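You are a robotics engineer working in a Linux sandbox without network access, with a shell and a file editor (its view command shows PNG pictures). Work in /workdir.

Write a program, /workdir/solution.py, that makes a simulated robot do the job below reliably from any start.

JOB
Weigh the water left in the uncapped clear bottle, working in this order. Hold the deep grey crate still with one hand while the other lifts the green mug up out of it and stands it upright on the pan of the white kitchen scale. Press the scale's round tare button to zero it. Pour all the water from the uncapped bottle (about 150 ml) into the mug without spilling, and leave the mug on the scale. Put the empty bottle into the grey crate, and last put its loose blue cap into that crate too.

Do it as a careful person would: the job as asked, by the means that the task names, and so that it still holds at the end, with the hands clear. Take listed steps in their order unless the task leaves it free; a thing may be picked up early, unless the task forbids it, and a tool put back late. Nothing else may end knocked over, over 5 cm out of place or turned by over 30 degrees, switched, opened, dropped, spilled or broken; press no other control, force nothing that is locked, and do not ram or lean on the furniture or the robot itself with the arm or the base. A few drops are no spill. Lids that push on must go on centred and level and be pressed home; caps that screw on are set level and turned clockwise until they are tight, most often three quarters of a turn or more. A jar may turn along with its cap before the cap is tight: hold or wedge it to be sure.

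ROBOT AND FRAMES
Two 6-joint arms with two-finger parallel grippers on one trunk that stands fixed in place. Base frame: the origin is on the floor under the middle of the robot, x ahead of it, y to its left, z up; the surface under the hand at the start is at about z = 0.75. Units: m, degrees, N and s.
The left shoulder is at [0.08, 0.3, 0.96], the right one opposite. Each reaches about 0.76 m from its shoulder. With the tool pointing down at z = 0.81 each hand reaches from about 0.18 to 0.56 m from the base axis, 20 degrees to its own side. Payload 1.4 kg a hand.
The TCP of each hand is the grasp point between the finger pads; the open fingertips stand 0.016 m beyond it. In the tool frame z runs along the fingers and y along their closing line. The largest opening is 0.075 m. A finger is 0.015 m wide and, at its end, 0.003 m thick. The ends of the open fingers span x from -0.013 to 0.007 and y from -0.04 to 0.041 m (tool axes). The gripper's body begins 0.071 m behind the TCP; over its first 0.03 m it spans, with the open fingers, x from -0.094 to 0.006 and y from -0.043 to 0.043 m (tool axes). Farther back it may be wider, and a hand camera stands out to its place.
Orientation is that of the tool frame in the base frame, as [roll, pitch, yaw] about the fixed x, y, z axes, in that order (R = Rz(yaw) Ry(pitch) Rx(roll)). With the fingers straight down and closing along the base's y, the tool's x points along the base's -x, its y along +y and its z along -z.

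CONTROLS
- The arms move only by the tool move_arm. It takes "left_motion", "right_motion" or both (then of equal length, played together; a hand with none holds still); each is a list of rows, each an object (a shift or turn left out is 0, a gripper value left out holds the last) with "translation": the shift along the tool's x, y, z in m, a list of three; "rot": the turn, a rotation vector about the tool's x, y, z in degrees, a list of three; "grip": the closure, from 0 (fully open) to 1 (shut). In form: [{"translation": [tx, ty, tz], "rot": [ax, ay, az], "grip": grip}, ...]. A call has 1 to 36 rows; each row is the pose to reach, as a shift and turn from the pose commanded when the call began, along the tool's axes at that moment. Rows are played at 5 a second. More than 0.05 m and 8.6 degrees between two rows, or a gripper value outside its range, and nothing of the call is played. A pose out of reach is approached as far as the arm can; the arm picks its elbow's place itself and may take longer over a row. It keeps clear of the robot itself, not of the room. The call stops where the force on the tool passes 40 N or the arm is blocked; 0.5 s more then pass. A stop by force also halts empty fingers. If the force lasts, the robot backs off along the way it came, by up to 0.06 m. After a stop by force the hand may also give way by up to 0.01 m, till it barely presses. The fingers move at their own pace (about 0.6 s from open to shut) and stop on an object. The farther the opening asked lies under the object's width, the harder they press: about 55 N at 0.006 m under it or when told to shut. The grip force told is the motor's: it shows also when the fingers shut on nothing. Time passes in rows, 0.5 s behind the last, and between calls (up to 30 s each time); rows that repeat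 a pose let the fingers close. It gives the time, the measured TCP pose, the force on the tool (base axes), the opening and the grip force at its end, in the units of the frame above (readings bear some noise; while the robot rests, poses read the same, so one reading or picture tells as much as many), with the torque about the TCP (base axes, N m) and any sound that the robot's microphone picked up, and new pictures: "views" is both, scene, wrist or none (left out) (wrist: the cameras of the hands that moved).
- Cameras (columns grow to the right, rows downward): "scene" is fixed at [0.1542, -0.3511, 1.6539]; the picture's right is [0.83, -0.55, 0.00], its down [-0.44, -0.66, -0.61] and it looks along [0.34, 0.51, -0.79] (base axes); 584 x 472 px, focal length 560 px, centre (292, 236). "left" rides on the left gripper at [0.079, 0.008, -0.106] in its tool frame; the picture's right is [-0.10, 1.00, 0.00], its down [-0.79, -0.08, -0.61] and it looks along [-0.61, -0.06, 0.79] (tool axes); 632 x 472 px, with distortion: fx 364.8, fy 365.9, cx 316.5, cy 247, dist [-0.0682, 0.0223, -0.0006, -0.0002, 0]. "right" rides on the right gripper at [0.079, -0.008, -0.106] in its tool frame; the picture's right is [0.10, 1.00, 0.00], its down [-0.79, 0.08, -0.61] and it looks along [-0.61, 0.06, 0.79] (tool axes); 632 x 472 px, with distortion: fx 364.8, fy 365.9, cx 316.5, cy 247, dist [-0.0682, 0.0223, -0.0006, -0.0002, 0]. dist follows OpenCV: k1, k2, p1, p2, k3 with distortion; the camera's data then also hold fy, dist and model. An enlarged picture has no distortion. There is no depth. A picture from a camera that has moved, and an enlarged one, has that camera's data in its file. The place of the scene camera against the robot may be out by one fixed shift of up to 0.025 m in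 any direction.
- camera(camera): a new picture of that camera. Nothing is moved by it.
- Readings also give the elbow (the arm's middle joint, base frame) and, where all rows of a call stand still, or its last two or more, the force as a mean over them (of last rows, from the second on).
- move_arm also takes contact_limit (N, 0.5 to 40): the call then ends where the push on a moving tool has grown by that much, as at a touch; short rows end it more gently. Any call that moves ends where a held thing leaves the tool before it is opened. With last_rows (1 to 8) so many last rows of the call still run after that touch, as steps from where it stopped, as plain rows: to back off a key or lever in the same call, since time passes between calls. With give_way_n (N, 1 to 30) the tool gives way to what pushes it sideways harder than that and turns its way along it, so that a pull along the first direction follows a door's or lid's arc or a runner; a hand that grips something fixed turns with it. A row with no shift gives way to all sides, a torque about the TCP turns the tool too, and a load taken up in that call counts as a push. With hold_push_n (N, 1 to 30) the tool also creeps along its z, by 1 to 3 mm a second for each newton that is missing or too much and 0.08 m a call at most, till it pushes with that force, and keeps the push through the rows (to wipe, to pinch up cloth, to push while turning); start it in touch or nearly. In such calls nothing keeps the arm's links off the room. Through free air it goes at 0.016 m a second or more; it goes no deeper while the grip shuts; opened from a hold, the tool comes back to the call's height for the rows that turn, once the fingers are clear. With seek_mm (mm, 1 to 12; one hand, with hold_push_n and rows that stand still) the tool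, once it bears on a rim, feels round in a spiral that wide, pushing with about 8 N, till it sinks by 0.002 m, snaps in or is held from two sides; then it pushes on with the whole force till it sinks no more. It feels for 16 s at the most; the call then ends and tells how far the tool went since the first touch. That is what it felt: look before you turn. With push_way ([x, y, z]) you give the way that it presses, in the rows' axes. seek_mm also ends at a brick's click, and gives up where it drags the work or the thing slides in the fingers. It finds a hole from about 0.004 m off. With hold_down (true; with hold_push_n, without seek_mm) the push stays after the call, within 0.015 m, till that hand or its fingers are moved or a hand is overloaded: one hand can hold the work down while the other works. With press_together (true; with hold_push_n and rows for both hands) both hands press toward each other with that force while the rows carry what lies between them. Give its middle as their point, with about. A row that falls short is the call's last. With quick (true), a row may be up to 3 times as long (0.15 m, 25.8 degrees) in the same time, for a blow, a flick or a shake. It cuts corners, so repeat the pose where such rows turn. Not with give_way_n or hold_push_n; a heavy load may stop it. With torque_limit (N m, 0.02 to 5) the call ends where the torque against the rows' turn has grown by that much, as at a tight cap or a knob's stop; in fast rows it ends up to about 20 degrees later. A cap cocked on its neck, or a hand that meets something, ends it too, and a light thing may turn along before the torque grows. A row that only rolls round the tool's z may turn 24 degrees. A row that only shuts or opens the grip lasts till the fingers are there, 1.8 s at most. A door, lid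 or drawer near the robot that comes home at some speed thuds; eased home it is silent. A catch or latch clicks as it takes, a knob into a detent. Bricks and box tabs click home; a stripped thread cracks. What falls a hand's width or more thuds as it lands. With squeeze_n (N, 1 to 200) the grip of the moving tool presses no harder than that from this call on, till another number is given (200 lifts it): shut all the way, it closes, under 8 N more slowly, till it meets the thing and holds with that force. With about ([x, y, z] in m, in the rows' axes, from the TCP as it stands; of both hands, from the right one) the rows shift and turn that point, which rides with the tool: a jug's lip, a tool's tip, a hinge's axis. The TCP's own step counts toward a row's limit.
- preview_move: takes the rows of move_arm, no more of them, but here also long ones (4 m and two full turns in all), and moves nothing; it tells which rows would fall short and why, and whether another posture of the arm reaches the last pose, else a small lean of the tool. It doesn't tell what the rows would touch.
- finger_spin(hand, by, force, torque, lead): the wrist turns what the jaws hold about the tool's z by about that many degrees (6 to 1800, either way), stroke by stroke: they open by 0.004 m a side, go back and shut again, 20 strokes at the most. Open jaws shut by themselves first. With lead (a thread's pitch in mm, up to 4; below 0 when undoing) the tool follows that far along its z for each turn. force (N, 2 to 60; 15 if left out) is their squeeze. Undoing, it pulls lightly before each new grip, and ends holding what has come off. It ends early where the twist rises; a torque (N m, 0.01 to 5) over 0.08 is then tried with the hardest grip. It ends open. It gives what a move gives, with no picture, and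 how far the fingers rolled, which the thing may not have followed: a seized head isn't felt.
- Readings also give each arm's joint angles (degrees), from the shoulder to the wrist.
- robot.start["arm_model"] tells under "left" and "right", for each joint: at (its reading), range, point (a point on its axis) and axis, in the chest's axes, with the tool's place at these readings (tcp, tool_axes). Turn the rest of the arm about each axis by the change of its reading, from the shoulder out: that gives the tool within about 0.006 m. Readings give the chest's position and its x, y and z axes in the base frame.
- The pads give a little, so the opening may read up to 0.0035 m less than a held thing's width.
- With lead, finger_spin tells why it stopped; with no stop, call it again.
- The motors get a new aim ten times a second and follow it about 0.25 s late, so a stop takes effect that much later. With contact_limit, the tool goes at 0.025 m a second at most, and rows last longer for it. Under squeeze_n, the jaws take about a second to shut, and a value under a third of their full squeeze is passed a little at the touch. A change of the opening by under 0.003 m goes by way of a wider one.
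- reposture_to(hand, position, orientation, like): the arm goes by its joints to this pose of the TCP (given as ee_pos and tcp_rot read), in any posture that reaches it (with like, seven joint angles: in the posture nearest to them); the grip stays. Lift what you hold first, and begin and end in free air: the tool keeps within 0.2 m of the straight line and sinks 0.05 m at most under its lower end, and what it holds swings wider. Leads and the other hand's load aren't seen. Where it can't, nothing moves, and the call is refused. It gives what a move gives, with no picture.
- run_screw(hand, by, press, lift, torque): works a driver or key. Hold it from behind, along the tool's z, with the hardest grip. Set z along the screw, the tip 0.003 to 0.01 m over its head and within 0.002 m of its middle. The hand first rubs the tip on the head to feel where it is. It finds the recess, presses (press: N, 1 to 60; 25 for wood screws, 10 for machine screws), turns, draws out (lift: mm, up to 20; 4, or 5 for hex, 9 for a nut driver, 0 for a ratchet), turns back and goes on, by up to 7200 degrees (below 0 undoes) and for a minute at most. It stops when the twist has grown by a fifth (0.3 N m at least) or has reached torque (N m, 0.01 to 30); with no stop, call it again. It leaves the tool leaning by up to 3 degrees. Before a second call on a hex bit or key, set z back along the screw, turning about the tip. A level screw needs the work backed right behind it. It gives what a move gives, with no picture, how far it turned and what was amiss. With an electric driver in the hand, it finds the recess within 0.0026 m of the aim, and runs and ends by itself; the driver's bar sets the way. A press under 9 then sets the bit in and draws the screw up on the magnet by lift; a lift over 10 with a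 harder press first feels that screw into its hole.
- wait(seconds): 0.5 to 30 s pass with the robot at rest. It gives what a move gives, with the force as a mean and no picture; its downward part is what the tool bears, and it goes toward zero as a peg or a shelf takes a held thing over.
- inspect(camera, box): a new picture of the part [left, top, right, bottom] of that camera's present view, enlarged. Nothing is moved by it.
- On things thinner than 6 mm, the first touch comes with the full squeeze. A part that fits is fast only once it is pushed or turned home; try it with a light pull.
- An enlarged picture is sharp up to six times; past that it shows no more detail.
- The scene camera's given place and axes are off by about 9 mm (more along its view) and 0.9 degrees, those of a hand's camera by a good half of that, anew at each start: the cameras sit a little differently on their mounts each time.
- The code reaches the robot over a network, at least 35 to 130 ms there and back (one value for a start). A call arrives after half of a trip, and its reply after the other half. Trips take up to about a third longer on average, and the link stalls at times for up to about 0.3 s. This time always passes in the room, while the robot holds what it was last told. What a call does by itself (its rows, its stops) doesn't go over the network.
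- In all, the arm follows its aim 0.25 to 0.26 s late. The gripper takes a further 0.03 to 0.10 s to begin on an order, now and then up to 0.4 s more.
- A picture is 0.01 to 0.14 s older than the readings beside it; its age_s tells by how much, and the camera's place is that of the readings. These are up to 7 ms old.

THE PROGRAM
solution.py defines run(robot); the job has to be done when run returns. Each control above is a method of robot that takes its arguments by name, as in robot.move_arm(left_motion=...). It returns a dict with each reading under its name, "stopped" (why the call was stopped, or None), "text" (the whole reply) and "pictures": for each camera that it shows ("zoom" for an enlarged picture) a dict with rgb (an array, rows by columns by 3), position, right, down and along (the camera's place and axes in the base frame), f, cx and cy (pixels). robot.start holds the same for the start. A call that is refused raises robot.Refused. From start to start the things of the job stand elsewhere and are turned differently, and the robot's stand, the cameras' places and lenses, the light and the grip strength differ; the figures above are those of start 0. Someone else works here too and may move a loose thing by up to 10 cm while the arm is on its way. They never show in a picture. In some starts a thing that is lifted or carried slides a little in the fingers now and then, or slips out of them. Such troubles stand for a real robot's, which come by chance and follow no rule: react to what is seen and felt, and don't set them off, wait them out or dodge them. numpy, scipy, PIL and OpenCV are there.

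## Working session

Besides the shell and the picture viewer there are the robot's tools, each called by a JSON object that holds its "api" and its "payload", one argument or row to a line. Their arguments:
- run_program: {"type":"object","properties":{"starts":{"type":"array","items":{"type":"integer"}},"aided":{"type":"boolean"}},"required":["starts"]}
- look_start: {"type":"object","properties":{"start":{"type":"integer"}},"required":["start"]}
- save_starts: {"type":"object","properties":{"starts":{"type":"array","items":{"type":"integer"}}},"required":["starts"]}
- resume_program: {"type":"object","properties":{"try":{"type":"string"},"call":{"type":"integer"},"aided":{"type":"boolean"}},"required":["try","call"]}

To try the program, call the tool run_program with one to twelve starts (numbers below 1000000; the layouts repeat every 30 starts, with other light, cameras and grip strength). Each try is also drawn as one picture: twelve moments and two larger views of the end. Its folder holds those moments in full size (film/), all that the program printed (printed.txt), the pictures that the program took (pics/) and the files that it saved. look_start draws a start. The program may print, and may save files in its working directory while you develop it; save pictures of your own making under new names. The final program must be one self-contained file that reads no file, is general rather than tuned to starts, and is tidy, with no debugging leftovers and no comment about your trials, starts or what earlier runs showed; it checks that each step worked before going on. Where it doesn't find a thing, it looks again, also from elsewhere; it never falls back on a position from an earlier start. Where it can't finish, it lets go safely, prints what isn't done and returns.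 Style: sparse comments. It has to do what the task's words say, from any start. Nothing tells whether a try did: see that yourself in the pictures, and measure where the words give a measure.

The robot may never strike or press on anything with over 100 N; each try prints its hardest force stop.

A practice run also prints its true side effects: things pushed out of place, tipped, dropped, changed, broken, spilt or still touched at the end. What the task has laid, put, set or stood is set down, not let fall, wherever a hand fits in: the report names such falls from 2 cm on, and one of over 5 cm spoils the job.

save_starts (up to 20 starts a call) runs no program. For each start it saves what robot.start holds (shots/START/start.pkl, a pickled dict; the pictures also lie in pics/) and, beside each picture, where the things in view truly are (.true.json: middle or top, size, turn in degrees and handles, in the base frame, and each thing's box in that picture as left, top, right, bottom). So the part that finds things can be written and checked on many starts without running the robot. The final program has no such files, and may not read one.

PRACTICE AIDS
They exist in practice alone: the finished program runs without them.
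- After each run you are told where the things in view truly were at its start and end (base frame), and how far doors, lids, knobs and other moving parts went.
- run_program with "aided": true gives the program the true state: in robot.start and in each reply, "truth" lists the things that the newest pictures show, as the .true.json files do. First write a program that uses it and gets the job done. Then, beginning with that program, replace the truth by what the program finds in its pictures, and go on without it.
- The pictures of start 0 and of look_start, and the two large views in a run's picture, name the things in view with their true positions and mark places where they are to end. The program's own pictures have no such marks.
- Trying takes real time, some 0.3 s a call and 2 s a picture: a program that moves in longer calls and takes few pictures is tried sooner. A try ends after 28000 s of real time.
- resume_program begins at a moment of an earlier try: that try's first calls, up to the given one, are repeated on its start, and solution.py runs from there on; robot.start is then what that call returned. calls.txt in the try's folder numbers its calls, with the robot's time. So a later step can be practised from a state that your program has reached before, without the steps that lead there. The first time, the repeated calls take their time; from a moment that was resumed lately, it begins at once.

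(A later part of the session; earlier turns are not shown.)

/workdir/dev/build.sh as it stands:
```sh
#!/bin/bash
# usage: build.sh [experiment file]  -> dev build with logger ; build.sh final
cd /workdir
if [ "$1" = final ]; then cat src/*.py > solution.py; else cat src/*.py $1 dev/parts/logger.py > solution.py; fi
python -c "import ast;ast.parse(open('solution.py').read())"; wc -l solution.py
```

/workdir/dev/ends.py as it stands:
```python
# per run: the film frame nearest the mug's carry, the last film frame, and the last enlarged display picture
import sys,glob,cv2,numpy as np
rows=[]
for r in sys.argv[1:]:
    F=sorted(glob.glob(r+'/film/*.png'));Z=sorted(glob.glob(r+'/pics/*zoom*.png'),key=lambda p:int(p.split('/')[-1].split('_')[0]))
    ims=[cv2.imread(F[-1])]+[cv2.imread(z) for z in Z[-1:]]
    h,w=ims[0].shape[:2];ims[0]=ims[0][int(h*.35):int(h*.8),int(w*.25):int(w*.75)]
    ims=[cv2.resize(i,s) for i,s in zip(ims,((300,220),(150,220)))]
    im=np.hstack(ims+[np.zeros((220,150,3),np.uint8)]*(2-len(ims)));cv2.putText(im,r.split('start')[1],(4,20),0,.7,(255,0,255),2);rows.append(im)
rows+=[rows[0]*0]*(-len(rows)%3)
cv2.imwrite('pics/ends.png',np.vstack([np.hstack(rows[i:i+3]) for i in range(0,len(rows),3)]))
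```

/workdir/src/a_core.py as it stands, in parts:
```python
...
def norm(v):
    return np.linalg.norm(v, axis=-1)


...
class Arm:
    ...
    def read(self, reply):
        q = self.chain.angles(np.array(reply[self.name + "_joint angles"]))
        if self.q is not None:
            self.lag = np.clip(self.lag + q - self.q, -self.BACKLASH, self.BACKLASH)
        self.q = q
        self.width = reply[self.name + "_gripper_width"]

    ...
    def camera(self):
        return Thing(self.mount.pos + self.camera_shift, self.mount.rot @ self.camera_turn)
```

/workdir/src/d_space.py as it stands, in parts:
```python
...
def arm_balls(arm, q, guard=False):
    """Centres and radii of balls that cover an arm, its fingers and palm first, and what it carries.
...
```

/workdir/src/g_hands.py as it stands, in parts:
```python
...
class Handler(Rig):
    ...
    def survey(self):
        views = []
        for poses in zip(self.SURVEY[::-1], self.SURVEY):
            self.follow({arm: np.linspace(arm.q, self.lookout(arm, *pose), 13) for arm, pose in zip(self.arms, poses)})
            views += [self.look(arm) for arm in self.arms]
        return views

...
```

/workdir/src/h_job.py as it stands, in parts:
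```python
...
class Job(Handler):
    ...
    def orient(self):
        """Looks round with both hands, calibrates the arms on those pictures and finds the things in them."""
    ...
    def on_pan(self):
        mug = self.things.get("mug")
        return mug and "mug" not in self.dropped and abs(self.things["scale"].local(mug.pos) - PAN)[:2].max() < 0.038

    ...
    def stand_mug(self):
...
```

```bash
cd /workdir && cat > dev/t58.py <<'EOF'
from dev.off import *
for run,i in (('020_start47',48),('020_start107',48),('020_start17',58),('021_start17',51),('021_start47',46),('021_start107',48)):
    L,arms,V=survey('runs/'+run)
    for a in arms: a.read(L[i][2]);a.lag*=0
    l,r=arms
    out=[]
    for guard in(False,True):
        (c1,r1),(c2,r2)=arm_balls(l,l.q,guard),arm_balls(r,r.q,guard)
        D=norm(c1[:,None]-c2[None])-r1[:,None]-r2;a,b=np.unravel_index(D.argmin(),D.shape)
        part=lambda i:['fing','palm','wrist','cam','up','elbow','fore','link'][np.searchsorted([18,22,24,27,30,32,35],i,'right')]
        out.append(f'{D.min()*1000-6*(not guard):.0f} {part(a)}{a}/{part(b)}{b}')
    print(run,out,L[i][2]['left_ft_force'],L[i][2]['left_moment'],flush=True)
EOF
python -m dev.t58
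```

```text
020_start47 ['-22 cam26/palm21', '-11 cam26/palm21'] [4.9, 14.7, 24.7] [-0.05, 4.32, -2.14]
020_start107 ['-15 cam26/palm20', '-14 cam26/fing17'] [2.2, 16.8, 23.1] [0.13, 4.34, -2.05]
020_start17 ['-22 cam26/palm18', '-8 cam26/palm18'] [-2.9, 4.2, -2.4] [0.07, -0.1, -0.09]
021_start17 ['-27 cam26/wrist22', '-18 cam26/wrist22'] [5.4, 5.3, 17.6] [0.8, 2.98, -1.09]
021_start47 ['-15 cam26/palm21', '-10 cam26/fing17'] [0.0, 14.7, 21.5] [0.67, 4.39, -1.59]
021_start107 ['-21 cam26/palm20', '-15 cam26/palm20'] [-0.9, 17.2, 18.6] [0.01, 4.17, -1.7]
```

```bash
cd /workdir && cat > dev/t59.py <<'EOF'
from dev.off import *
part=lambda i:['fing','palm','wrist','cam','up','elbow','fore','link'][np.searchsorted([18,22,24,27,30,32,35],i,'right')]
for run in sys.argv[1:]:
    L,arms,V=survey(run);l,r=arms;rows=[]
    for i,(n,k,rep) in enumerate(L):
        if i<35 or 'left_joint angles' not in rep: continue
        for a in arms: a.read(rep)
        (c1,r1),(c2,r2)=arm_balls(l,l.q),arm_balls(r,r.q)
        D=norm(c1[:,None]-c2[None])-r1[:,None]-r2;a,b=np.unravel_index(D.argmin(),D.shape)
        if D.min()<0.03: rows.append(f"{i}:{D.min()*1000-6:.0f}{part(a)}/{part(b)} M{norm(np.array(rep['left_moment'])):.1f}")
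    print(run,' '.join(rows),flush=True)
EOF
python -m dev.t59 runs/019_start* runs/012_start17
```

```text
runs/019_start17 47:4cam/palm M0.2 48:15fore/link M0.1 49:13fore/link M0.1 50:14fore/link M0.1 51:14fore/link M0.1 52:13fore/link M0.1 53:11fore/link M0.1 54:10fore/link M0.1 55:9fore/link M0.2 56:9fore/link M0.2 57:9fore/link M0.1 58:9fore/link M0.1 59:13cam/palm M0.1
runs/019_start47 47:2cam/palm M0.0 48:15fore/link M0.1 49:15fore/link M0.1 50:17fore/link M0.1 51:16cam/palm M0.1 52:17fore/link M0.2 53:14fore/link M0.1 54:14fore/link M0.2 55:14fore/link M0.2 56:14fore/link M0.1 57:15fore/link M0.2 58:10cam/palm M0.1
runs/019_start77 58:1cam/palm M0.1 59:11fore/link M0.1 60:10fore/link M0.1 61:11fore/link M0.1 62:13fore/link M0.1 63:12fore/link M0.1 64:9fore/link M0.0 65:9fore/link M0.1 66:8fore/link M0.0 67:10fore/link M0.2 68:11fore/link M0.2 69:11cam/palm M0.1
runs/012_start17 49:6cam/palm M0.0 51:15fore/link M0.1 52:17fore/link M0.1 53:15fore/link M0.1 54:17fore/link M0.1 55:16fore/link M0.2 56:13fore/link M0.1 57:13fore/link M0.2 58:11fore/link M0.1 59:11fore/link M0.1 60:10fore/link M0.2 61:10fore/link M0.1 62:15cam/palm M0.1
```

```bash
cd /workdir && for f in runs/*/trace.txt; do grep -B3 -E "left the tool|has slipped out" $f | grep -E "choose|left the tool|slipped" | tr '\n' '|' | cut -c1-260 | sed "s#^#$(dirname $f | cut -d/ -f2): #" | grep -E "left the|slipped"; done; grep -l "left the tool\|slipped" runs/*/printed.txt | tr '\n' ' '; echo; ls runs | wc -l; cat runs/014_start39/trace.txt | sed -n '/^1[5-9][0-9]/p' | cut -c1-150
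```

```text
012_start3: 190 play STOP stopped in row 20 (left hand): the held thing left the tool; the commanded pose is now the measured one|190 FAILURE in travel a move was stopped: stopped in row 20 (left hand): the held thing left the tool; the commanded pose is now the measured 
012_start6: 43 choose left mug_rim h-30 t35 [18, 30, 83]|51 play STOP stopped in row 13 (left hand): the held thing left the tool; the commanded pose is now the measured one|51 FAILURE in pick a move was stopped: stopped in row 13 (left hand): the held thing left the tool
014_start39: 182 play STOP stopped in row 15 (right hand): the held thing left the tool; the commanded pose is now the measured one|182 FAILURE in travel a move was stopped: stopped in row 15 (right hand): the held thing left the tool; the commanded pose is now the measure
014_start44: 41 choose left mug_rim h-30 t35 [18, 30, 83]|50 play STOP stopped in row 10 (left hand): the held thing left the tool; the commanded pose is now the measured one|50 FAILURE in pick a move was stopped: stopped in row 10 (left hand): the held thing left the tool
015_start45: 45 choose left mug_rim h-30 t35 [18, 30, 83]|53 play STOP stopped in row 13 (left hand): the held thing left the tool; the commanded pose is now the measured one|53 FAILURE in pick a move was stopped: stopped in row 13 (left hand): the held thing left the tool
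016_start62: 208 play STOP stopped in row 32 (left hand): the held thing left the tool; the commanded pose is now the measured one|208 FAILURE in travel a move was stopped: stopped in row 32 (left hand): the held thing left the tool; the commanded pose is now the measured 
016_start73: 41 choose left mug_rim h-30 t35 [18, 30, 83]|47 play STOP stopped in row 14 (left hand): the held thing left the tool; the commanded pose is now the measured one|47 FAILURE in pick a move was stopped: stopped in row 14 (left hand): the held thing left the tool
runs/012_start3/printed.txt runs/012_start6/printed.txt runs/014_start39/printed.txt runs/014_start44/printed.txt runs/015_start45/printed.txt runs/016_start62/printed.txt runs/016_start73/printed.txt 
94
150 confirm bottle True s1.00 err[1, 1, 1]
154 take w25.0 f21.0
156 check_load bottle w24.9 s1.00 lean1 true0 err[1, 2, -2]
158 check_load bottle w24.9 s1.00 lean0 true2 err[2, 1, -1]
166 press_down h80 t60 off[2, 2, -2] cmd[0, 0, -9] F[0.4, 1.7, 3.5]
169 confirm bottle True s1.00 err[2, 4, 0]
170 choose right cap_sides h-30 t15 [-3, 2, 19]
172 confirm cap True s0.66 err[2, 1, 2]
179 take w30.4 f16.2
181 check_load cap w30.4 s0.66 lean3 true2 err[6, 5, 7]
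182 play STOP stopped in row 15 (right hand): the held thing left the tool; the commanded pose is now the measured one
182 FAILURE in travel a move was stopped: stopped in row 15 (right hand): the held thing left the tool; the commanded pose is now the measured one
183 free left
188 free right
```

```bash
cd /workdir && (python -m dev.sim all 21 0 3 5 6 8 > /tmp/a.txt & python -m dev.sim all 22 10 12 17 18 9 > /tmp/b.txt; wait); cat /tmp/a.txt /tmp/b.txt | cut -c1-560
```

```text
0 [0.5107 0.283 ] 37s rows1006 r:crate_rim h0 t77 m1.0 | l:mug_rim h-40 t38 m1.0 | put [ 0.47 -0.01] h-0 t37 arm29 | l:tare_button h-69 t50 m0.5 | vp4 | r:bottle_body h80 t65 m1.0 | pour h120 m0.94 | put [ 0.39 -0.17] h80 t65 floor32 | vp4 | r:bottle_neck h20 t65 m1.0 | put [0.38 0.2 ] h70 t65 crate44 | r:cap_sides h80 t40 m1.0 | put [ 0.39 -0.17] h30 t40 floor28 | l:cap_sides h-60 t25 m1.0 | put [0.55 0.27] h-30 t25 crate58
3 [0.5127 0.2307] 33s rows1079 r:crate_rim h0 t73 m1.0 | l:mug_rim h-40 t38 m1.0 | put [ 0.5  -0.03] h10 t37 arm25 | r:tare_button h83 t20 m1.0 | vp3 | r:bottle_body h10 t65 m1.0 | pour h105 m0.94 | put [ 0.4  -0.22] h-50 t65 floor32 | vp3 | r:bottle_neck h10 t60 m1.0 | put [0.38 0.15] h70 t60 crate49 | r:cap_sides h70 t40 m0.8 | put [ 0.4  -0.22] h-60 t40 floor28 | l:cap_sides h-60 t35 m1.0 | put [0.56 0.21] h-30 t35 floor41
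5 [0.4631 0.273 ] 27s rows1021 r:crate_rim h90 t68 m1.0 | l:mug_rim h-30 t20 m1.0 | put [ 0.48 -0.01] h20 t20 arm34 | l:tare_button h-100 t10 m1.0 | vp4 | r:bottle_body h20 t65 m1.0 | pour h120 m0.94 | put [ 0.35 -0.17] h78 t65 floor32 | vp4 | r:bottle_neck h70 t60 m1.0 | put [0.38 0.19] h60 t60 crate39 | r:cap_sides h90 t35 m1.0 | put [ 0.35 -0.14] h80 t35 scale31 | l:cap_sides h-100 t15 m1.0 | put [0.46 0.29] h-0 t15 bottle43
6 [0.5125 0.1816] 40s rows1100 r:crate_rim h0 t77 m1.0 | l:mug_rim h-40 t40 m1.0 | put [ 0.47 -0.09] h10 t40 arm24 | l:tare_button h-31 t40 m1.0 | vp4 | r:bottle_body h20 t65 m1.0 | pour h105 m0.94 | put [ 0.4  -0.27] h-53 t65 floor32 | vp4 | r:bottle_neck h-10 t55 m1.0 | put [0.38 0.13] h30 t55 crate46 | r:cap_sides h-30 t20 m0.8 | put [ 0.4  -0.27] h60 t20 scale45 | l:cap_sides h-50 t45 m0.5 | put [0.6  0.23] h0 t45 floor15
8 [0.4652 0.2291] 30s rows1043 r:crate_rim h-1 t77 m1.0 | l:mug_rim h-40 t32 m1.0 | put [ 0.45 -0.06] h-0 t32 arm27 | r:tare_button h33 t30 m1.0 | vp4 | r:bottle_body h70 t65 m1.0 | pour h120 m0.94 | put [ 0.39 -0.22] h71 t65 floor32 | vp4 | r:bottle_neck h-20 t55 m1.0 | put [0.38 0.15] h50 t55 crate35 | r:cap_sides h80 t35 m0.9 | put [ 0.35 -0.22] h-60 t35 scale39 | l:cap_sides h-70 t30 m1.0 | put [0.51 0.24] h-20 t30 crate50
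10 [0.5618 0.2815] 31s rows1057 r:crate_rim h0 t77 m1.0 | l:mug_rim h-40 t38 m1.0 | put [ 0.55 -0.01] h-0 t37 arm26 | l:tare_button h-110 t10 m1.0 | vp4 | r:bottle_body h20 t65 m1.0 | pour h105 m0.94 | put [ 0.45 -0.17] h84 t65 floor32 | vp4 | r:bottle_neck h30 t70 m1.0 | put [0.43 0.2 ] h70 t70 crate40 | r:cap_sides h50 t40 m0.4 | put [ 0.45 -0.17] h-60 t40 floor28 | l:cap_sides h-60 t30 m1.0 | put [0.6  0.27] h-30 t30 floor53
12 [0.4599 0.1775] 34s rows1077 r:crate_rim h0 t77 m0.9 | l:mug_rim h-30 t38 m1.0 | put [ 0.45 -0.11] h-0 t37 arm38 | l:tare_button h-121 t20 m1.0 | vp4 | r:bottle_body h60 t65 m1.0 | pour h105 m0.94 | put [ 0.35 -0.27] h61 t65 floor32 | vp4 | r:bottle_neck h-30 t55 m1.0 | put [0.37 0.13] h80 t55 crate35 | r:cap_sides h-90 t0 m1.0 | put [ 0.35 -0.27] h-0 t0 scale47 | l:cap_sides h-60 t40 m1.0 | put [0.55 0.13] h-40 t40 floor28
17 [0.5601 0.1806] 35s rows1046 r:crate_rim h0 t77 m1.0 | l:mug_rim h-40 t35 m1.0 | put [ 0.52 -0.09] h-0 t35 arm18 | r:tare_button h48 t60 m0.9 | vp4 | r:bottle_body h-30 t65 m1.0 | pour h105 m0.94 | put [ 0.45 -0.27] h67 t65 floor32 | vp4 | r:bottle_neck h40 t55 m1.0 | put [0.43 0.1 ] h50 t55 crate41 | r:cap_sides h-10 t30 m-0.0 | put [ 0.45 -0.24] h90 t30 scale31 | l:cap_sides h-50 t40 m-0.2 | put [0.6  0.13] h-40 t40 floor28
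18 [0.4637 0.2269] 26s rows1033 r:crate_rim h89 t73 m1.0 | l:mug_rim h-40 t28 m1.0 | put [ 0.47 -0.08] h-40 t27 crate27 | l:tare_button h-127 t20 m1.0 | vp4 | r:bottle_body h70 t65 m1.0 | pour h105 m0.94 | put [ 0.39 -0.22] h72 t65 floor32 | vp4 | r:bottle_neck h40 t55 m1.0 | put [0.38 0.15] h60 t55 crate47 | r:cap_sides h-90 t0 m1.0 | put [ 0.35 -0.19] h-90 t0 scale32 | l:cap_sides h-90 t25 m1.0 | put [0.51 0.21] h-30 t25 bottle51
9 [0.5092 0.1805] 36s rows1097 r:crate_rim h0 t77 m1.0 | l:mug_rim h-30 t35 m1.0 | put [ 0.47 -0.09] h10 t35 arm26 | l:tare_button h-101 t20 m1.0 | vp4 | r:bottle_body h-10 t65 m1.0 | pour h105 m0.94 | put [ 0.4  -0.27] h-52 t65 floor32 | vp4 | r:bottle_neck h20 t55 m1.0 | put [0.38 0.13] h40 t55 crate34 | r:cap_sides h-20 t25 m0.7 | put [ 0.4  -0.27] h70 t25 scale50 | l:cap_sides h-50 t45 m0.5 | put [0.6  0.23] h-0 t45 floor15
```

```bash
cd /workdir && dev/build.sh final && cp solution.py bak/final_022.py && cp -r src bak/src_022 && md5sum solution.py && awk 'length>120{print FILENAME": "FNR": "length}' solution.py; python -m pyflakes solution.py 2>&1 | head
```

```text
1502 solution.py
7d103d82b86f06627d15e83e0770734a  solution.py
python3.13: No module named pyflakes
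```

{"api": "run_program", "payload": {
  "starts": [88,118,50,51,52,53,54,55,56,57,59,137]
}}

```text
start 88: the program ran to its end; ended at 420 s after 192 calls; force stops 0; side effects: none; picture: runs/022_start88/film.png
truly, at the start (base frame, m): spare crate middle [0.513, 0.181, 0.835], turned 0.0 degrees; mug middle [0.465, 0.151, 0.809], turned 180.0 degrees; kitchen scale pan top [0.498, -0.11, 0.768], turned -90.0 degrees; kitchen scale tare button middle [0.394, -0.165, 0.769], slid to -0.0 (shut 0.0, open 0.002); water bottle middle [0.495, -0.251, 0.856], turned -87.0 degrees; lid middle [0.61, -0.23, 0.756], turned -90.0 degrees; kitchen scale middle [0.48, -0.11, 0.759], turned -90.0 degrees
truly, at the end (base frame, m): spare crate middle [0.513, 0.18, 0.835], turned 0.0 degrees; mug middle [0.462, -0.096, 0.815], turned -139.0 degrees; kitchen scale pan top [0.498, -0.11, 0.768], turned -90.0 degrees; kitchen scale tare button middle [0.394, -0.165, 0.769], slid to -0.0 (shut 0.0, open 0.002); water bottle middle [0.386, 0.134, 0.868], turned -61.0 degrees; spare crate top [0.513, 0.18, 0.762], turned 0.0 degrees; lid middle [0.555, 0.162, 0.768], turned -61.0 degrees; kitchen scale middle [0.48, -0.11, 0.759], turned -90.0 degrees
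truly, parts that move: kitchen scale tare button slides from 0 (shut) to 2 (open) mm: -0 at the start, -0 to 2 on the way, -0 at the end
Done. The water in the mug weighs 155 g.

start 118: the simulator could not run this start; take another

start 50: the program ran to its end; ended at 454 s after 211 calls; force stops 0; side effects: none; picture: runs/022_start50/film.png
truly, at the start (base frame, m): spare crate middle [0.51, 0.28, 0.835], turned 0.0 degrees; mug middle [0.462, 0.25, 0.809], turned 180.0 degrees; kitchen scale pan top [0.498, -0.01, 0.768], turned -90.0 degrees; kitchen scale tare button middle [0.394, -0.065, 0.769], slid to -0.0 (shut 0.0, open 0.002); water bottle middle [0.413, -0.173, 0.856], turned -103.0 degrees; spare crate top [0.51, 0.28, 0.762], turned 0.0 degrees; lid middle [0.61, -0.13, 0.756], turned -90.0 degrees; kitchen scale middle [0.48, -0.01, 0.759], turned -90.0 degrees
truly, at the end (base frame, m): spare crate middle [0.51, 0.28, 0.835], turned 0.0 degrees; mug middle [0.458, 0.008, 0.815], turned -143.0 degrees; kitchen scale pan top [0.498, -0.01, 0.768], turned -90.0 degrees; kitchen scale tare button middle [0.394, -0.065, 0.769], slid to -0.0 (shut 0.0, open 0.002); water bottle middle [0.381, 0.203, 0.868], turned 157.0 degrees; spare crate top [0.51, 0.28, 0.762], turned 0.0 degrees; lid middle [0.548, 0.261, 0.768], turned -59.0 degrees
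truly, parts that move: kitchen scale tare button slides from 0 (shut) to 2 (open) mm: -0 at the start, -0 to 2 on the way, -0 at the end
Done. The water in the mug weighs 155 g.

start 51: the program ran to its end; ended at 424 s after 204 calls; force stops 0; side effects: none; picture: runs/022_start51/film.png
truly, at the start (base frame, m): spare crate middle [0.56, 0.18, 0.835], turned 0.0 degrees; mug middle [0.512, 0.15, 0.809], turned 180.0 degrees; kitchen scale pan top [0.548, -0.11, 0.768], turned -90.0 degrees; kitchen scale tare button middle [0.444, -0.165, 0.769], slid to -0.0 (shut 0.0, open 0.002); water bottle middle [0.476, -0.25, 0.856], turned 100.0 degrees; spare crate top [0.56, 0.18, 0.762], turned 0.0 degrees; lid middle [0.66, -0.23, 0.756], turned -90.0 degrees; kitchen scale middle [0.53, -0.11, 0.759], turned -90.0 degrees
truly, at the end (base frame, m): spare crate middle [0.56, 0.18, 0.835], turned 0.0 degrees; mug middle [0.504, -0.088, 0.815], turned -142.0 degrees; kitchen scale pan top [0.548, -0.11, 0.768], turned -90.0 degrees; kitchen scale tare button middle [0.444, -0.165, 0.769], slid to -0.0 (shut 0.0, open 0.002); water bottle middle [0.435, 0.098, 0.868], turned -135.0 degrees; spare crate top [0.56, 0.18, 0.762], turned 0.0 degrees; lid middle [0.653, 0.227, 0.768], turned -30.0 degrees; kitchen scale middle [0.53, -0.11, 0.759], turned -90.0 degrees
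truly, parts that move: kitchen scale tare button slides from 0 (shut) to 2 (open) mm: -0 at the start, -0 to 1.9 on the way, -0 at the end
Done. The water in the mug weighs 155 g.

start 52: the program ran to its end; ended at 425 s after 206 calls; force stops 0; side effects: none; picture: runs/022_start52/film.png
truly, at the start (base frame, m): spare crate middle [0.51, 0.28, 0.835], turned 0.0 degrees; mug middle [0.462, 0.25, 0.809], turned 180.0 degrees; kitchen scale pan top [0.498, -0.01, 0.768], turned -90.0 degrees; kitchen scale tare button middle [0.394, -0.065, 0.769], slid to -0.0 (shut 0.0, open 0.002); water bottle middle [0.478, -0.153, 0.856], turned 171.0 degrees; lid middle [0.61, -0.13, 0.756], turned -90.0 degrees; kitchen scale middle [0.48, -0.01, 0.759], turned -90.0 degrees
truly, at the end (base frame, m): spare crate middle [0.51, 0.28, 0.835], turned 0.0 degrees; mug middle [0.482, 0.007, 0.815], turned -129.0 degrees; kitchen scale pan top [0.498, -0.01, 0.768], turned -90.0 degrees; kitchen scale tare button middle [0.394, -0.065, 0.769], slid to -0.0 (shut 0.0, open 0.002); water bottle middle [0.382, 0.2, 0.868], turned -110.0 degrees; spare crate top [0.51, 0.28, 0.762], turned 0.0 degrees; lid middle [0.552, 0.261, 0.768], turned -28.0 degrees
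truly, parts that move: kitchen scale tare button slides from 0 (shut) to 2 (open) mm: -0 at the start, -0 to 2 on the way, -0 at the end
Done. The water in the mug weighs 155 g.

start 53: the program ran to its end; ended at 590 s after 289 calls; force stops 0; side effects: none; picture: runs/022_start53/film.png
truly, at the start (base frame, m): spare crate middle [0.51, 0.28, 0.835], turned 0.0 degrees; mug middle [0.462, 0.25, 0.809], turned 180.0 degrees; kitchen scale pan top [0.498, -0.01, 0.768], turned -90.0 degrees; kitchen scale tare button middle [0.394, -0.065, 0.769], slid to -0.0 (shut 0.0, open 0.002); water bottle middle [0.388, -0.151, 0.856], turned 160.0 degrees; spare crate top [0.51, 0.28, 0.762], turned 0.0 degrees; lid middle [0.61, -0.13, 0.756], turned -90.0 degrees; kitchen scale middle [0.48, -0.01, 0.759], turned -90.0 degrees
truly, at the end (base frame, m): spare crate middle [0.51, 0.28, 0.835], turned 0.0 degrees; mug middle [0.485, -0.016, 0.815], turned -161.0 degrees; kitchen scale pan top [0.498, -0.01, 0.768], turned -90.0 degrees; kitchen scale tare button middle [0.394, -0.065, 0.769], slid to -0.0 (shut 0.0, open 0.002); water bottle middle [0.38, 0.193, 0.868], turned -131.0 degrees; spare crate top [0.51, 0.28, 0.762], turned 0.0 degrees; lid middle [0.51, 0.257, 0.768], turned -47.0 degrees
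truly, parts that move: kitchen scale tare button slides from 0 (shut) to 2 (open) mm: -0 at the start, -0 to 2 on the way, -0 at the end
Trouble: a move was stopped: stopped in row 10 (left hand): the held thing left the tool; the commanded pose is now the measured one.
Done. The water in the mug weighs 154 g.

start 54: the program ran to its end; ended at 427 s after 212 calls; force stops 0; side effects: none; picture: runs/022_start54/film.png
truly, at the start (base frame, m): spare crate middle [0.51, 0.23, 0.835], turned 0.0 degrees; mug middle [0.462, 0.2, 0.809], turned 180.0 degrees; kitchen scale pan top [0.498, -0.06, 0.768], turned -90.0 degrees; kitchen scale tare button middle [0.394, -0.115, 0.769], slid to -0.0 (shut 0.0, open 0.002); water bottle middle [0.402, -0.227, 0.856], turned 72.0 degrees; spare crate top [0.51, 0.23, 0.762], turned 0.0 degrees; lid middle [0.61, -0.18, 0.756], turned -90.0 degrees; kitchen scale middle [0.48, -0.06, 0.759], turned -90.0 degrees
truly, at the end (base frame, m): spare crate middle [0.51, 0.229, 0.835], turned 0.0 degrees; mug middle [0.457, -0.066, 0.815], turned -149.0 degrees; kitchen scale pan top [0.498, -0.06, 0.768], turned -90.0 degrees; kitchen scale tare button middle [0.394, -0.115, 0.769], slid to -0.0 (shut 0.0, open 0.002); water bottle middle [0.382, 0.154, 0.868], turned 92.0 degrees; spare crate top [0.51, 0.229, 0.762], turned 0.0 degrees; lid middle [0.549, 0.207, 0.768], turned -131.0 degrees
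truly, parts that move: kitchen scale tare button slides from 0 (shut) to 2 (open) mm: -0 at the start, -0 to 2 on the way, -0 at the end
Done. The water in the mug weighs 155 g.

start 55: the program ran to its end; ended at 423 s after 202 calls; force stops 0; side effects: none; picture: runs/022_start55/film.png
truly, at the start (base frame, m): spare crate middle [0.56, 0.28, 0.835], turned 0.0 degrees; mug middle [0.512, 0.25, 0.809], turned 180.0 degrees; kitchen scale pan top [0.548, -0.01, 0.768], turned -90.0 degrees; kitchen scale tare button middle [0.444, -0.065, 0.769], slid to -0.0 (shut 0.0, open 0.002); water bottle middle [0.494, -0.148, 0.856], turned -5.0 degrees; spare crate top [0.56, 0.28, 0.762], turned 0.0 degrees; lid middle [0.66, -0.13, 0.756], turned -90.0 degrees; kitchen scale middle [0.53, -0.01, 0.759], turned -90.0 degrees
truly, at the end (base frame, m): spare crate middle [0.56, 0.279, 0.835], turned 0.0 degrees; mug middle [0.507, 0.004, 0.815], turned -138.0 degrees; kitchen scale pan top [0.548, -0.01, 0.768], turned -90.0 degrees; kitchen scale tare button middle [0.444, -0.065, 0.769], slid to -0.0 (shut 0.0, open 0.002); water bottle middle [0.432, 0.196, 0.868], turned 76.0 degrees; spare crate top [0.56, 0.279, 0.762], turned 0.0 degrees; lid middle [0.607, 0.258, 0.768], turned -86.0 degrees
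truly, parts that move: kitchen scale tare button slides from 0 (shut) to 2 (open) mm: -0 at the start, -0 to 2 on the way, -0 at the end
Done. The water in the mug weighs 155 g.

start 56: the program ran to its end; ended at 440 s after 209 calls; force stops 0; side effects: none; picture: runs/022_start56/film.png
truly, at the start (base frame, m): spare crate middle [0.51, 0.23, 0.835], turned 0.0 degrees; mug middle [0.462, 0.2, 0.809], turned 180.0 degrees; kitchen scale pan top [0.498, -0.06, 0.768], turned -90.0 degrees; kitchen scale tare button middle [0.394, -0.115, 0.769], slid to -0.0 (shut 0.0, open 0.002); water bottle middle [0.441, -0.202, 0.856], turned -82.0 degrees; spare crate top [0.51, 0.23, 0.762], turned 0.0 degrees; lid middle [0.61, -0.18, 0.756], turned -90.0 degrees; kitchen scale middle [0.48, -0.06, 0.759], turned -90.0 degrees
truly, at the end (base frame, m): spare crate middle [0.51, 0.23, 0.835], turned 0.0 degrees; mug middle [0.468, -0.071, 0.815], turned -145.0 degrees; kitchen scale pan top [0.498, -0.06, 0.768], turned -90.0 degrees; kitchen scale tare button middle [0.394, -0.115, 0.769], slid to -0.0 (shut 0.0, open 0.002); water bottle middle [0.38, 0.145, 0.868], turned -5.0 degrees; spare crate top [0.51, 0.23, 0.762], turned 0.0 degrees; lid middle [0.555, 0.211, 0.768], turned -120.0 degrees
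truly, parts that move: kitchen scale tare button slides from 0 (shut) to 2 (open) mm: -0 at the start, -0 to 2 on the way, -0 at the end
Done. The water in the mug weighs 155 g.

start 57: the program ran to its end; ended at 440 s after 208 calls; force stops 0; side effects: none; picture: runs/022_start57/film.png
truly, at the start (base frame, m): spare crate middle [0.471, 0.277, 0.835], turned 0.0 degrees; mug middle [0.418, 0.248, 0.809], turned -180.0 degrees; kitchen scale pan top [0.448, -0.01, 0.768], turned -90.0 degrees; kitchen scale tare button middle [0.344, -0.065, 0.769], slid to -0.0 (shut 0.0, open 0.002); water bottle middle [0.335, -0.151, 0.856], turned 79.0 degrees; spare crate top [0.471, 0.277, 0.762], turned 0.0 degrees; lid middle [0.56, -0.13, 0.756], turned -90.0 degrees; kitchen scale middle [0.43, -0.01, 0.759], turned -90.0 degrees
truly, at the end (base frame, m): spare crate middle [0.471, 0.277, 0.835], turned 0.0 degrees; mug middle [0.465, -0.027, 0.815], turned -61.0 degrees; kitchen scale pan top [0.448, -0.01, 0.768], turned -90.0 degrees; kitchen scale tare button middle [0.344, -0.065, 0.769], slid to -0.0 (shut 0.0, open 0.002); water bottle middle [0.342, 0.201, 0.868], turned 159.0 degrees; spare crate top [0.471, 0.277, 0.762], turned 0.0 degrees; lid middle [0.47, 0.257, 0.768], turned -50.0 degrees
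truly, parts that move: kitchen scale tare button slides from 0 (shut) to 2 (open) mm: -0 at the start, -0 to 2 on the way, -0 at the end
Done. The water in the mug weighs 155 g.

start 59: the program ran to its end; ended at 435 s after 210 calls; force stops 0; side effects: none; picture: runs/022_start59/film.png
truly, at the start (base frame, m): spare crate middle [0.51, 0.23, 0.835], turned 0.0 degrees; mug middle [0.462, 0.2, 0.809], turned 180.0 degrees; kitchen scale pan top [0.498, -0.06, 0.768], turned -90.0 degrees; kitchen scale tare button middle [0.394, -0.115, 0.769], slid to -0.0 (shut 0.0, open 0.002); water bottle middle [0.45, -0.213, 0.856], turned -59.0 degrees; spare crate top [0.51, 0.23, 0.762], turned 0.0 degrees; kitchen scale middle [0.48, -0.06, 0.759], turned -90.0 degrees
truly, at the end (base frame, m): spare crate middle [0.51, 0.23, 0.835], turned 0.0 degrees; mug middle [0.464, -0.043, 0.815], turned -144.0 degrees; kitchen scale pan top [0.498, -0.06, 0.768], turned -90.0 degrees; kitchen scale tare button middle [0.394, -0.115, 0.769], slid to -0.0 (shut 0.0, open 0.002); water bottle middle [0.385, 0.155, 0.868], turned 145.0 degrees; spare crate top [0.51, 0.23, 0.762], turned 0.0 degrees; lid middle [0.552, 0.21, 0.768], turned -57.0 degrees
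truly, parts that move: kitchen scale tare button slides from 0 (shut) to 2 (open) mm: -0 at the start, -0 to 2 on the way, -0 at the end
Done. The water in the mug weighs 155 g.

start 137: the program ran to its end; ended at 817 s after 393 calls; force stops 0; side effects: none; picture: runs/022_start137/film.png
truly, at the start (base frame, m): spare crate middle [0.56, 0.18, 0.835], turned 0.0 degrees; mug middle [0.512, 0.15, 0.809], turned 180.0 degrees; kitchen scale pan top [0.548, -0.11, 0.768], turned -90.0 degrees; water bottle middle [0.427, -0.251, 0.856], turned -87.0 degrees; lid middle [0.66, -0.23, 0.756], turned -90.0 degrees; kitchen scale middle [0.53, -0.11, 0.759], turned -90.0 degrees
truly, at the end (base frame, m): spare crate middle [0.559, 0.179, 0.835], turned 0.0 degrees; mug middle [0.536, -0.117, 0.815], turned -167.0 degrees; kitchen scale pan top [0.548, -0.11, 0.768], turned -90.0 degrees; kitchen scale tare button middle [0.444, -0.165, 0.769], slid to -0.0 (shut 0.0, open 0.002); water bottle middle [0.432, 0.099, 0.868], turned -128.0 degrees; spare crate top [0.559, 0.179, 0.762], turned 0.0 degrees; lid middle [0.553, 0.161, 0.768], turned -152.0 degrees
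truly, parts that move: kitchen scale tare button slides from 0 (shut) to 2 (open) mm: -0 at the start, -0 to 2 on the way, -0 at the end
Trouble: a move was stopped: stopped in row 11 (left hand): the held thing left the tool; the commanded pose is now the measured one.
Trouble: a move was stopped: stopped in row 11 (left hand): the held thing left the tool; the commanded pose is now the measured one.
Trouble: a move was stopped: stopped in row 11 (left hand): the held thing left the tool; the commanded pose is now the measured one.
The crate is let go with the mug lifted out but not yet on the scale, since there is no room to set the mug down.
Done. The water in the mug weighs 155 g.
```

```bash
cd /workdir; python dev/ends.py runs/022_start{88,50,51,52,53,54,55,56,57,59,137}; ls runs/022_start137/film runs/022_start137/pics | tr '\n' ' '; sed -n '34,56p' runs/022_start137/calls.txt | tr '\n' ';'
```

```text
runs/022_start137/film: 00_0s.png 01_26s.png 02_48s.png 03_99s.png 04_132s.png 05_184s.png 06_231s.png 07_302s.png 08_380s.png 09_544s.png 10_685s.png 11_817s.png  runs/022_start137/pics: 000_left.json 000_left.png 000_right.json 000_right.png 000_scene.json 000_scene.png 008_left.json 008_left.png 009_right.json 009_right.png 011_left.json 011_left.png 012_right.json 012_right.png 015_left.json 015_left.png 016_right.json 016_right.png 019_left.json 019_left.png 020_right.json 020_right.png 023_left.json 023_left.png 024_right.json 024_right.png 027_left.json 027_left.png 028_right.json 028_right.png 031_left.json 031_left.png 032_right.json 032_right.png 035_left.json 035_left.png 036_right.json 036_right.png 038_left.json 038_left.png 039_right.json 039_right.png 042_left.json 042_left.png 043_right.json 043_right.png 048_left.json 048_left.png 055_left.json 055_left.png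 076_left.json 076_left.png 077_right.json 077_right.png 080_left.json 080_left.png 081_right.json 081_right.png 083_left.json 083_left.png 084_right.json 084_right.png 087_left.json 087_left.png 088_right.json 088_right.png 090_left.json 090_left.png 091_right.json 091_right.png 094_left.json 094_left.png 095_right.json 095_right.png 097_left.json 097_left.png 098_right.json 098_right.png 101_left.json 101_left.png 102_right.json 102_right.png 104_left.json 104_left.png 105_right.json 105_right.png 107_left.json 107_left.png 108_right.json 108_right.png 113_left.json 113_left.png 119_left.json 119_left.png 141_left.json 141_left.png 142_right.json 142_right.png 144_left.json 144_left.png 145_right.json 145_right.png 147_left.json 147_left.png 148_right.json 148_right.png 151_left.json 151_left.png 152_right.json 152_right.png 154_left.json 154_left.png 155_right.json 155_right.png 157_left.json 157_left.png 158_right.json 158_right.png 161_left.json 161_left.png 162_right.json 162_right.png 164_left.json 164_left.png 165_right.json 165_right.png 167_left.json 167_left.png 168_right.json 168_right.png 170_left.json 170_left.png 171_right.json 171_right.png 175_left.json 175_left.png 183_left.json 183_left.png 204_left.json 204_left.png 205_right.json 205_right.png 207_left.json 207_left.png 208_right.json 208_right.png 210_left.json 210_left.png 211_right.json 211_right.png 214_left.json 214_left.png 215_right.json 215_right.png 217_left.json 217_left.png 218_right.json 218_right.png 220_left.json 220_left.png 221_right.json 221_right.png 223_left.json 223_left.png 224_right.json 224_right.png 227_left.json 227_left.png 228_right.json 228_right.png 230_left.json 230_left.png 231_right.json 231_right.png 233_left.json 233_left.png 234_right.json 234_right.png 238_left.json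 238_left.png 244_left.json 244_left.png 272_left.json 272_left.png 274_right.json 274_right.png 278_left.json 278_left.png 292_zoom.json 292_zoom.png 296_right.json 296_right.png 303_right.json 303_right.png 305_right.json 305_right.png 307_left.json 307_left.png 310_left.json 310_left.png 311_right.json 311_right.png 314_right.json 314_right.png 316_right.json 316_right.png 322_right.json 322_right.png 324_right.json 324_right.png 326_right.json 326_right.png 328_right.json 328_right.png 330_right.json 330_right.png 333_right.json 333_right.png 339_right.json 339_right.png 352_right.json 352_right.png 355_zoom.json 355_zoom.png 357_zoom.json 357_zoom.png 361_right.json 361_right.png 380_right.json 380_right.png 383_right.json 383_right.png 408_right.json 408_right.png 413_left.json 413_left.png 439_left.json 439_left.png 34 56.0 s camera;35 69.8 s move_arm;36 80.2 s move_arm;37 80.3 s camera;38 82.8 s move_arm;39 85.7 s move_arm;40 87.1 s move_arm;41 91.8 s move_arm;42 91.8 s camera;43 94.4 s move_arm;44 96.5 s move_arm;45 99.2 s move_arm;46 100.8 s wait;47 102.1 s move_arm;48 104.3 s move_arm;49 105.9 s move_arm;50 109.6 s move_arm;51 111.2 s wait;52 112.7 s move_arm;53 114.9 s move_arm;54 116.7 s move_arm;55 121.8 s move_arm;56 123.2 s move_arm;
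```

View /workdir/runs/022_start137/film.png

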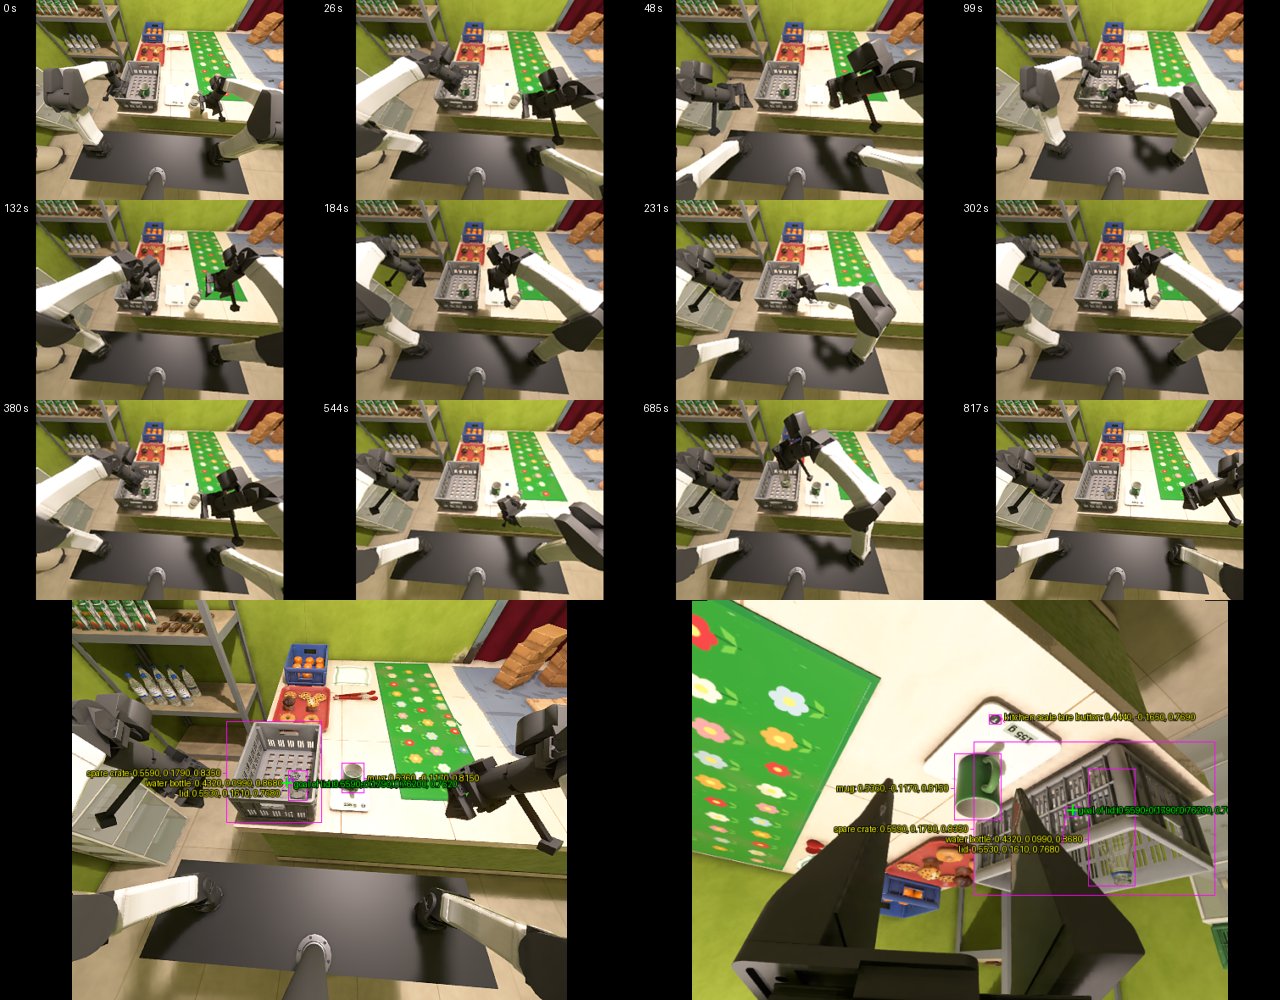

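View /workdir/pics/ends.png

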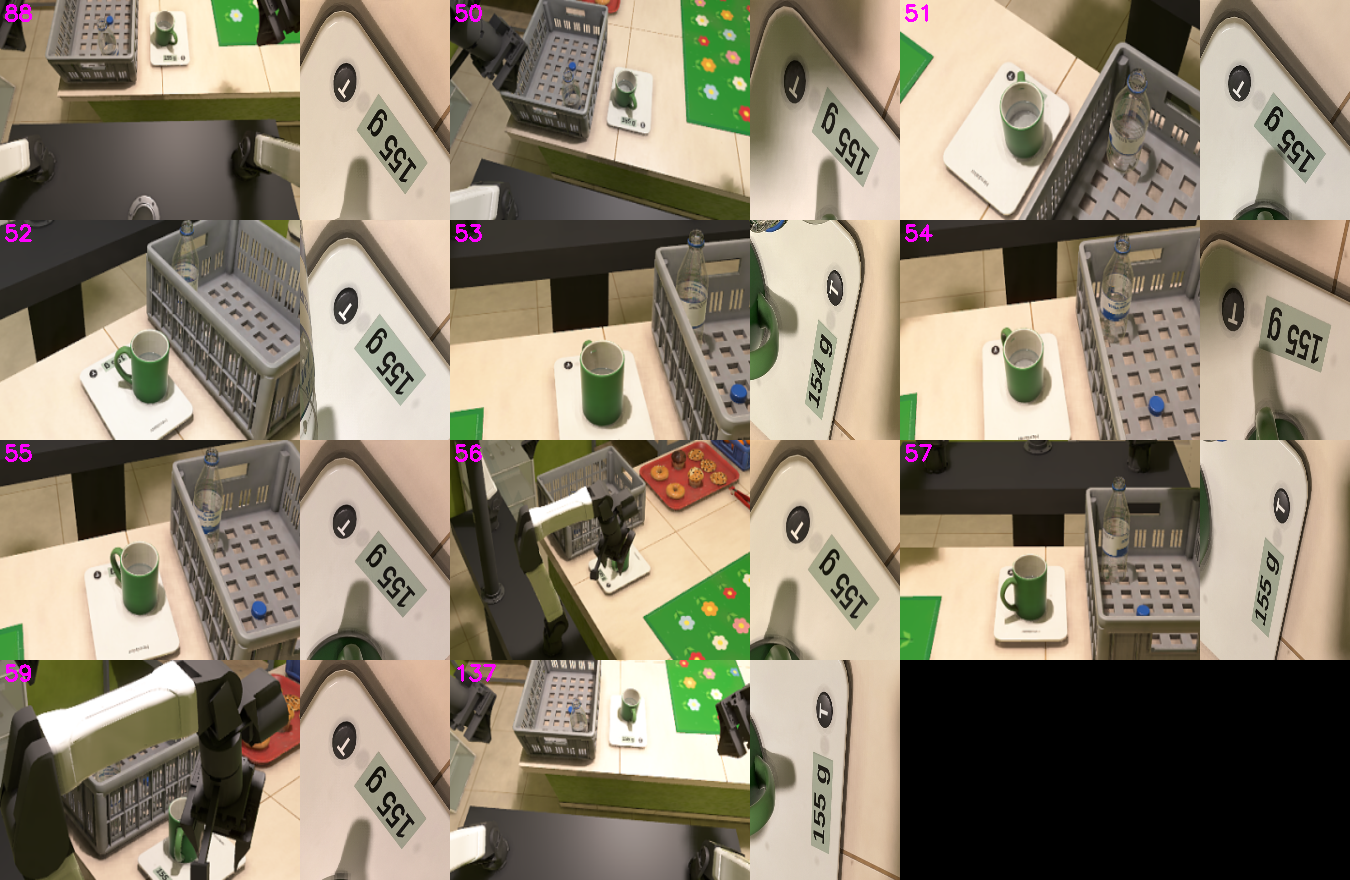

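```bash
cd /workdir && cat > dev/parts/exp9.py <<'EOF'

def _work(self):
    self.orient()
    if not self.on_pan(): self.stand_mug()
    self.grams = 150
Job.work = _work
EOF
dev/build.sh dev/parts/exp9.py
```

```text
1609 solution.py
```

{"api": "run_program", "payload": {
  "starts": [137],
  "aided": true
}}

```text
start 137: the program ran to its end; ended at 152 s after 69 calls; force stops 0; side effects: none; picture: runs/023_start137/film.png
truly, at the start (base frame, m): spare crate middle [0.56, 0.18, 0.835], turned 0.0 degrees; mug middle [0.512, 0.15, 0.809], turned 180.0 degrees; kitchen scale pan top [0.548, -0.11, 0.768], turned -90.0 degrees; water bottle middle [0.427, -0.251, 0.856], turned -87.0 degrees; lid middle [0.66, -0.23, 0.756], turned -90.0 degrees; kitchen scale middle [0.53, -0.11, 0.759], turned -90.0 degrees
truly, at the end (base frame, m): spare crate middle [0.56, 0.18, 0.835], turned 0.0 degrees; mug middle [0.523, -0.094, 0.815], turned -151.0 degrees; kitchen scale pan top [0.548, -0.11, 0.768], turned -90.0 degrees; kitchen scale tare button middle [0.444, -0.165, 0.769], slid to -0.0 (shut 0.0, open 0.002); water bottle middle [0.427, -0.251, 0.856], turned -87.0 degrees; spare crate top [0.56, 0.18, 0.762], turned 0.0 degrees; lid middle [0.66, -0.23, 0.756], turned -90.0 degrees; kitchen scale middle [0.53, -0.11, 0.759], turned -90.0 degrees
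truly, parts that move: kitchen scale tare button slides from 0 (shut) to 2 (open) mm: -0 at the start, -0 to -0 on the way, -0 at the end
The crate is let go with the mug lifted out but not yet on the scale, since there is no room to set the mug down.
Done. The water in the mug weighs 150 g.
```

```bash
cd /workdir && cat runs/023_start137/trace.txt | grep -v " spot"; cat > solution.py <<'EOF'
import numpy as np
from scipy.spatial.transform import Rotation
def show(tag, r):
    m = next((t for t in r.get("truth", []) if t["name"] == "mug"), {})
    print(tag, r["t"], r["left_ee_pos"], r["left_tcp_rot"], "w", r["left_gripper_width"], "g", r["left_grasp_force"], "F", r["left_ft_force"], m.get("centre"), m.get("tilt"), m.get("yaw"), r.get("stopped"))
def run(robot):
    r = robot.start
    show("start", r)
    robot.camera(camera="left"); robot.inspect(camera="left", box=[200, 250, 460, 470])
    up = Rotation.from_euler("xyz", r["left_tcp_rot"], degrees=True).as_matrix()[2]
    for k in range(9):
        r = robot.move_arm(left_motion=[{"translation": (up * 0.01 * i).tolist()} for i in (1, 2)], views="wrist")
        show(k, r)
        if r["stopped"]: break
EOF
```

```text
35 choose right crate_rim h90 t60 [-194, -93, 165]
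37 confirm crate True s0.44 err[-2, -2, 0]
39 take w10.3 f32.1
40 choose left mug_rim h-30 t35 [17, 30, 83]
42 confirm mug True s0.86 err[-1, 0, 0]
45 take w7.0 f47.7
46 check_load mug w6.6 s0.86 lean3 true1 err[-5, 4, 2]
46 FAILURE in put there is no room to set the mug down
50 check_load mug w6.5 s0.86 lean2 true3 err[-7, 1, 2]
59 press_down h-10 t35 off[1, -3, 6] cmd[0, 0, -1] F[4.4, -3.6, -0.3]
63 confirm mug False s0.00 err[-19, -3, 0]
```

{"api": "resume_program", "payload": {
  "try": "022_start137",
  "call": 44,
  "aided": true
}}

```text
start 137: the program ran to its end; ended at 102 s after 6 calls; force stops 0; side effects: spare crate is still touched; picture: runs/024_start137/film.png
truly, at the start (base frame, m): spare crate middle [0.56, 0.18, 0.835], turned 0.0 degrees; mug middle [0.512, 0.15, 0.809], turned 180.0 degrees; kitchen scale pan top [0.548, -0.11, 0.768], turned -90.0 degrees; water bottle middle [0.427, -0.251, 0.856], turned -87.0 degrees; lid middle [0.66, -0.23, 0.756], turned -90.0 degrees; kitchen scale middle [0.53, -0.11, 0.759], turned -90.0 degrees
truly, at the end (base frame, m): spare crate middle [0.559, 0.18, 0.835], turned 0.0 degrees; mug middle [0.516, 0.159, 0.809], turned -164.0 degrees; water bottle middle [0.427, -0.251, 0.856], turned -87.0 degrees; lid middle [0.66, -0.23, 0.756], turned -90.0 degrees; kitchen scale middle [0.53, -0.11, 0.759], turned -90.0 degrees
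start 96.5 [0.5516, 0.1794, 0.8397] [-177.2, 35.6, 153.9] w 0.0071 g 46.7 F [-1.6, 1.1, 0.6] [0.515, 0.145, 0.81] 0 -174.0 None
0 97.6 [0.5455, 0.1805, 0.8413] [-176.9, 33.3, 154.2] w 0.0071 g 45.8 F [-5.5, 0.9, -5.2] [0.508, 0.147, 0.811] 2 -174.0 None
1 99.1 [0.5442, 0.1833, 0.8624] [-177.3, 32.7, 154.2] w 0.0045 g 35.0 F [4.4, -0.9, 0.1] [0.513, 0.142, 0.811] 2 -161.0 None
2 100.2 [0.5408, 0.1832, 0.8714] [-177.1, 31.3, 154.2] w 0.0045 g 35.4 F [-5.3, 1.2, -4.9] [0.509, 0.144, 0.82] 3 -161.0 None
3 102.0 [0.5531, 0.181, 0.9112] [-178.1, 35.0, 153.8] w 0.0 g 44.6 F [0.1, 0.3, -0.5] [0.516, 0.159, 0.809] 0 -164.0 stopped in row 2 (left hand): the held thing left the tool; the commanded pose is now the measured one
```

```bash
cd /workdir && cat > solution.py <<'EOF'
import numpy as np
from scipy.spatial.transform import Rotation
def show(tag, r):
    m = next((t for t in r.get("truth", []) if t["name"] == "mug"), {})
    print(tag, r["t"], r["left_ee_pos"], "w", r["left_gripper_width"], "g", r["left_grasp_force"], "F", r["left_ft_force"], m.get("centre"), m.get("tilt"), m.get("yaw"), r.get("stopped") or "")
def run(robot):
    r = robot.start
    robot.camera(camera="left")
    up = Rotation.from_euler("xyz", r["left_tcp_rot"], degrees=True).as_matrix()[2]
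    for k in range(22):
        r = robot.move_arm(left_motion=[{"translation": (up * 0.004).tolist()}])
        show(k, r)
        if r["stopped"]: break
EOF
```

```text
(no output)
```

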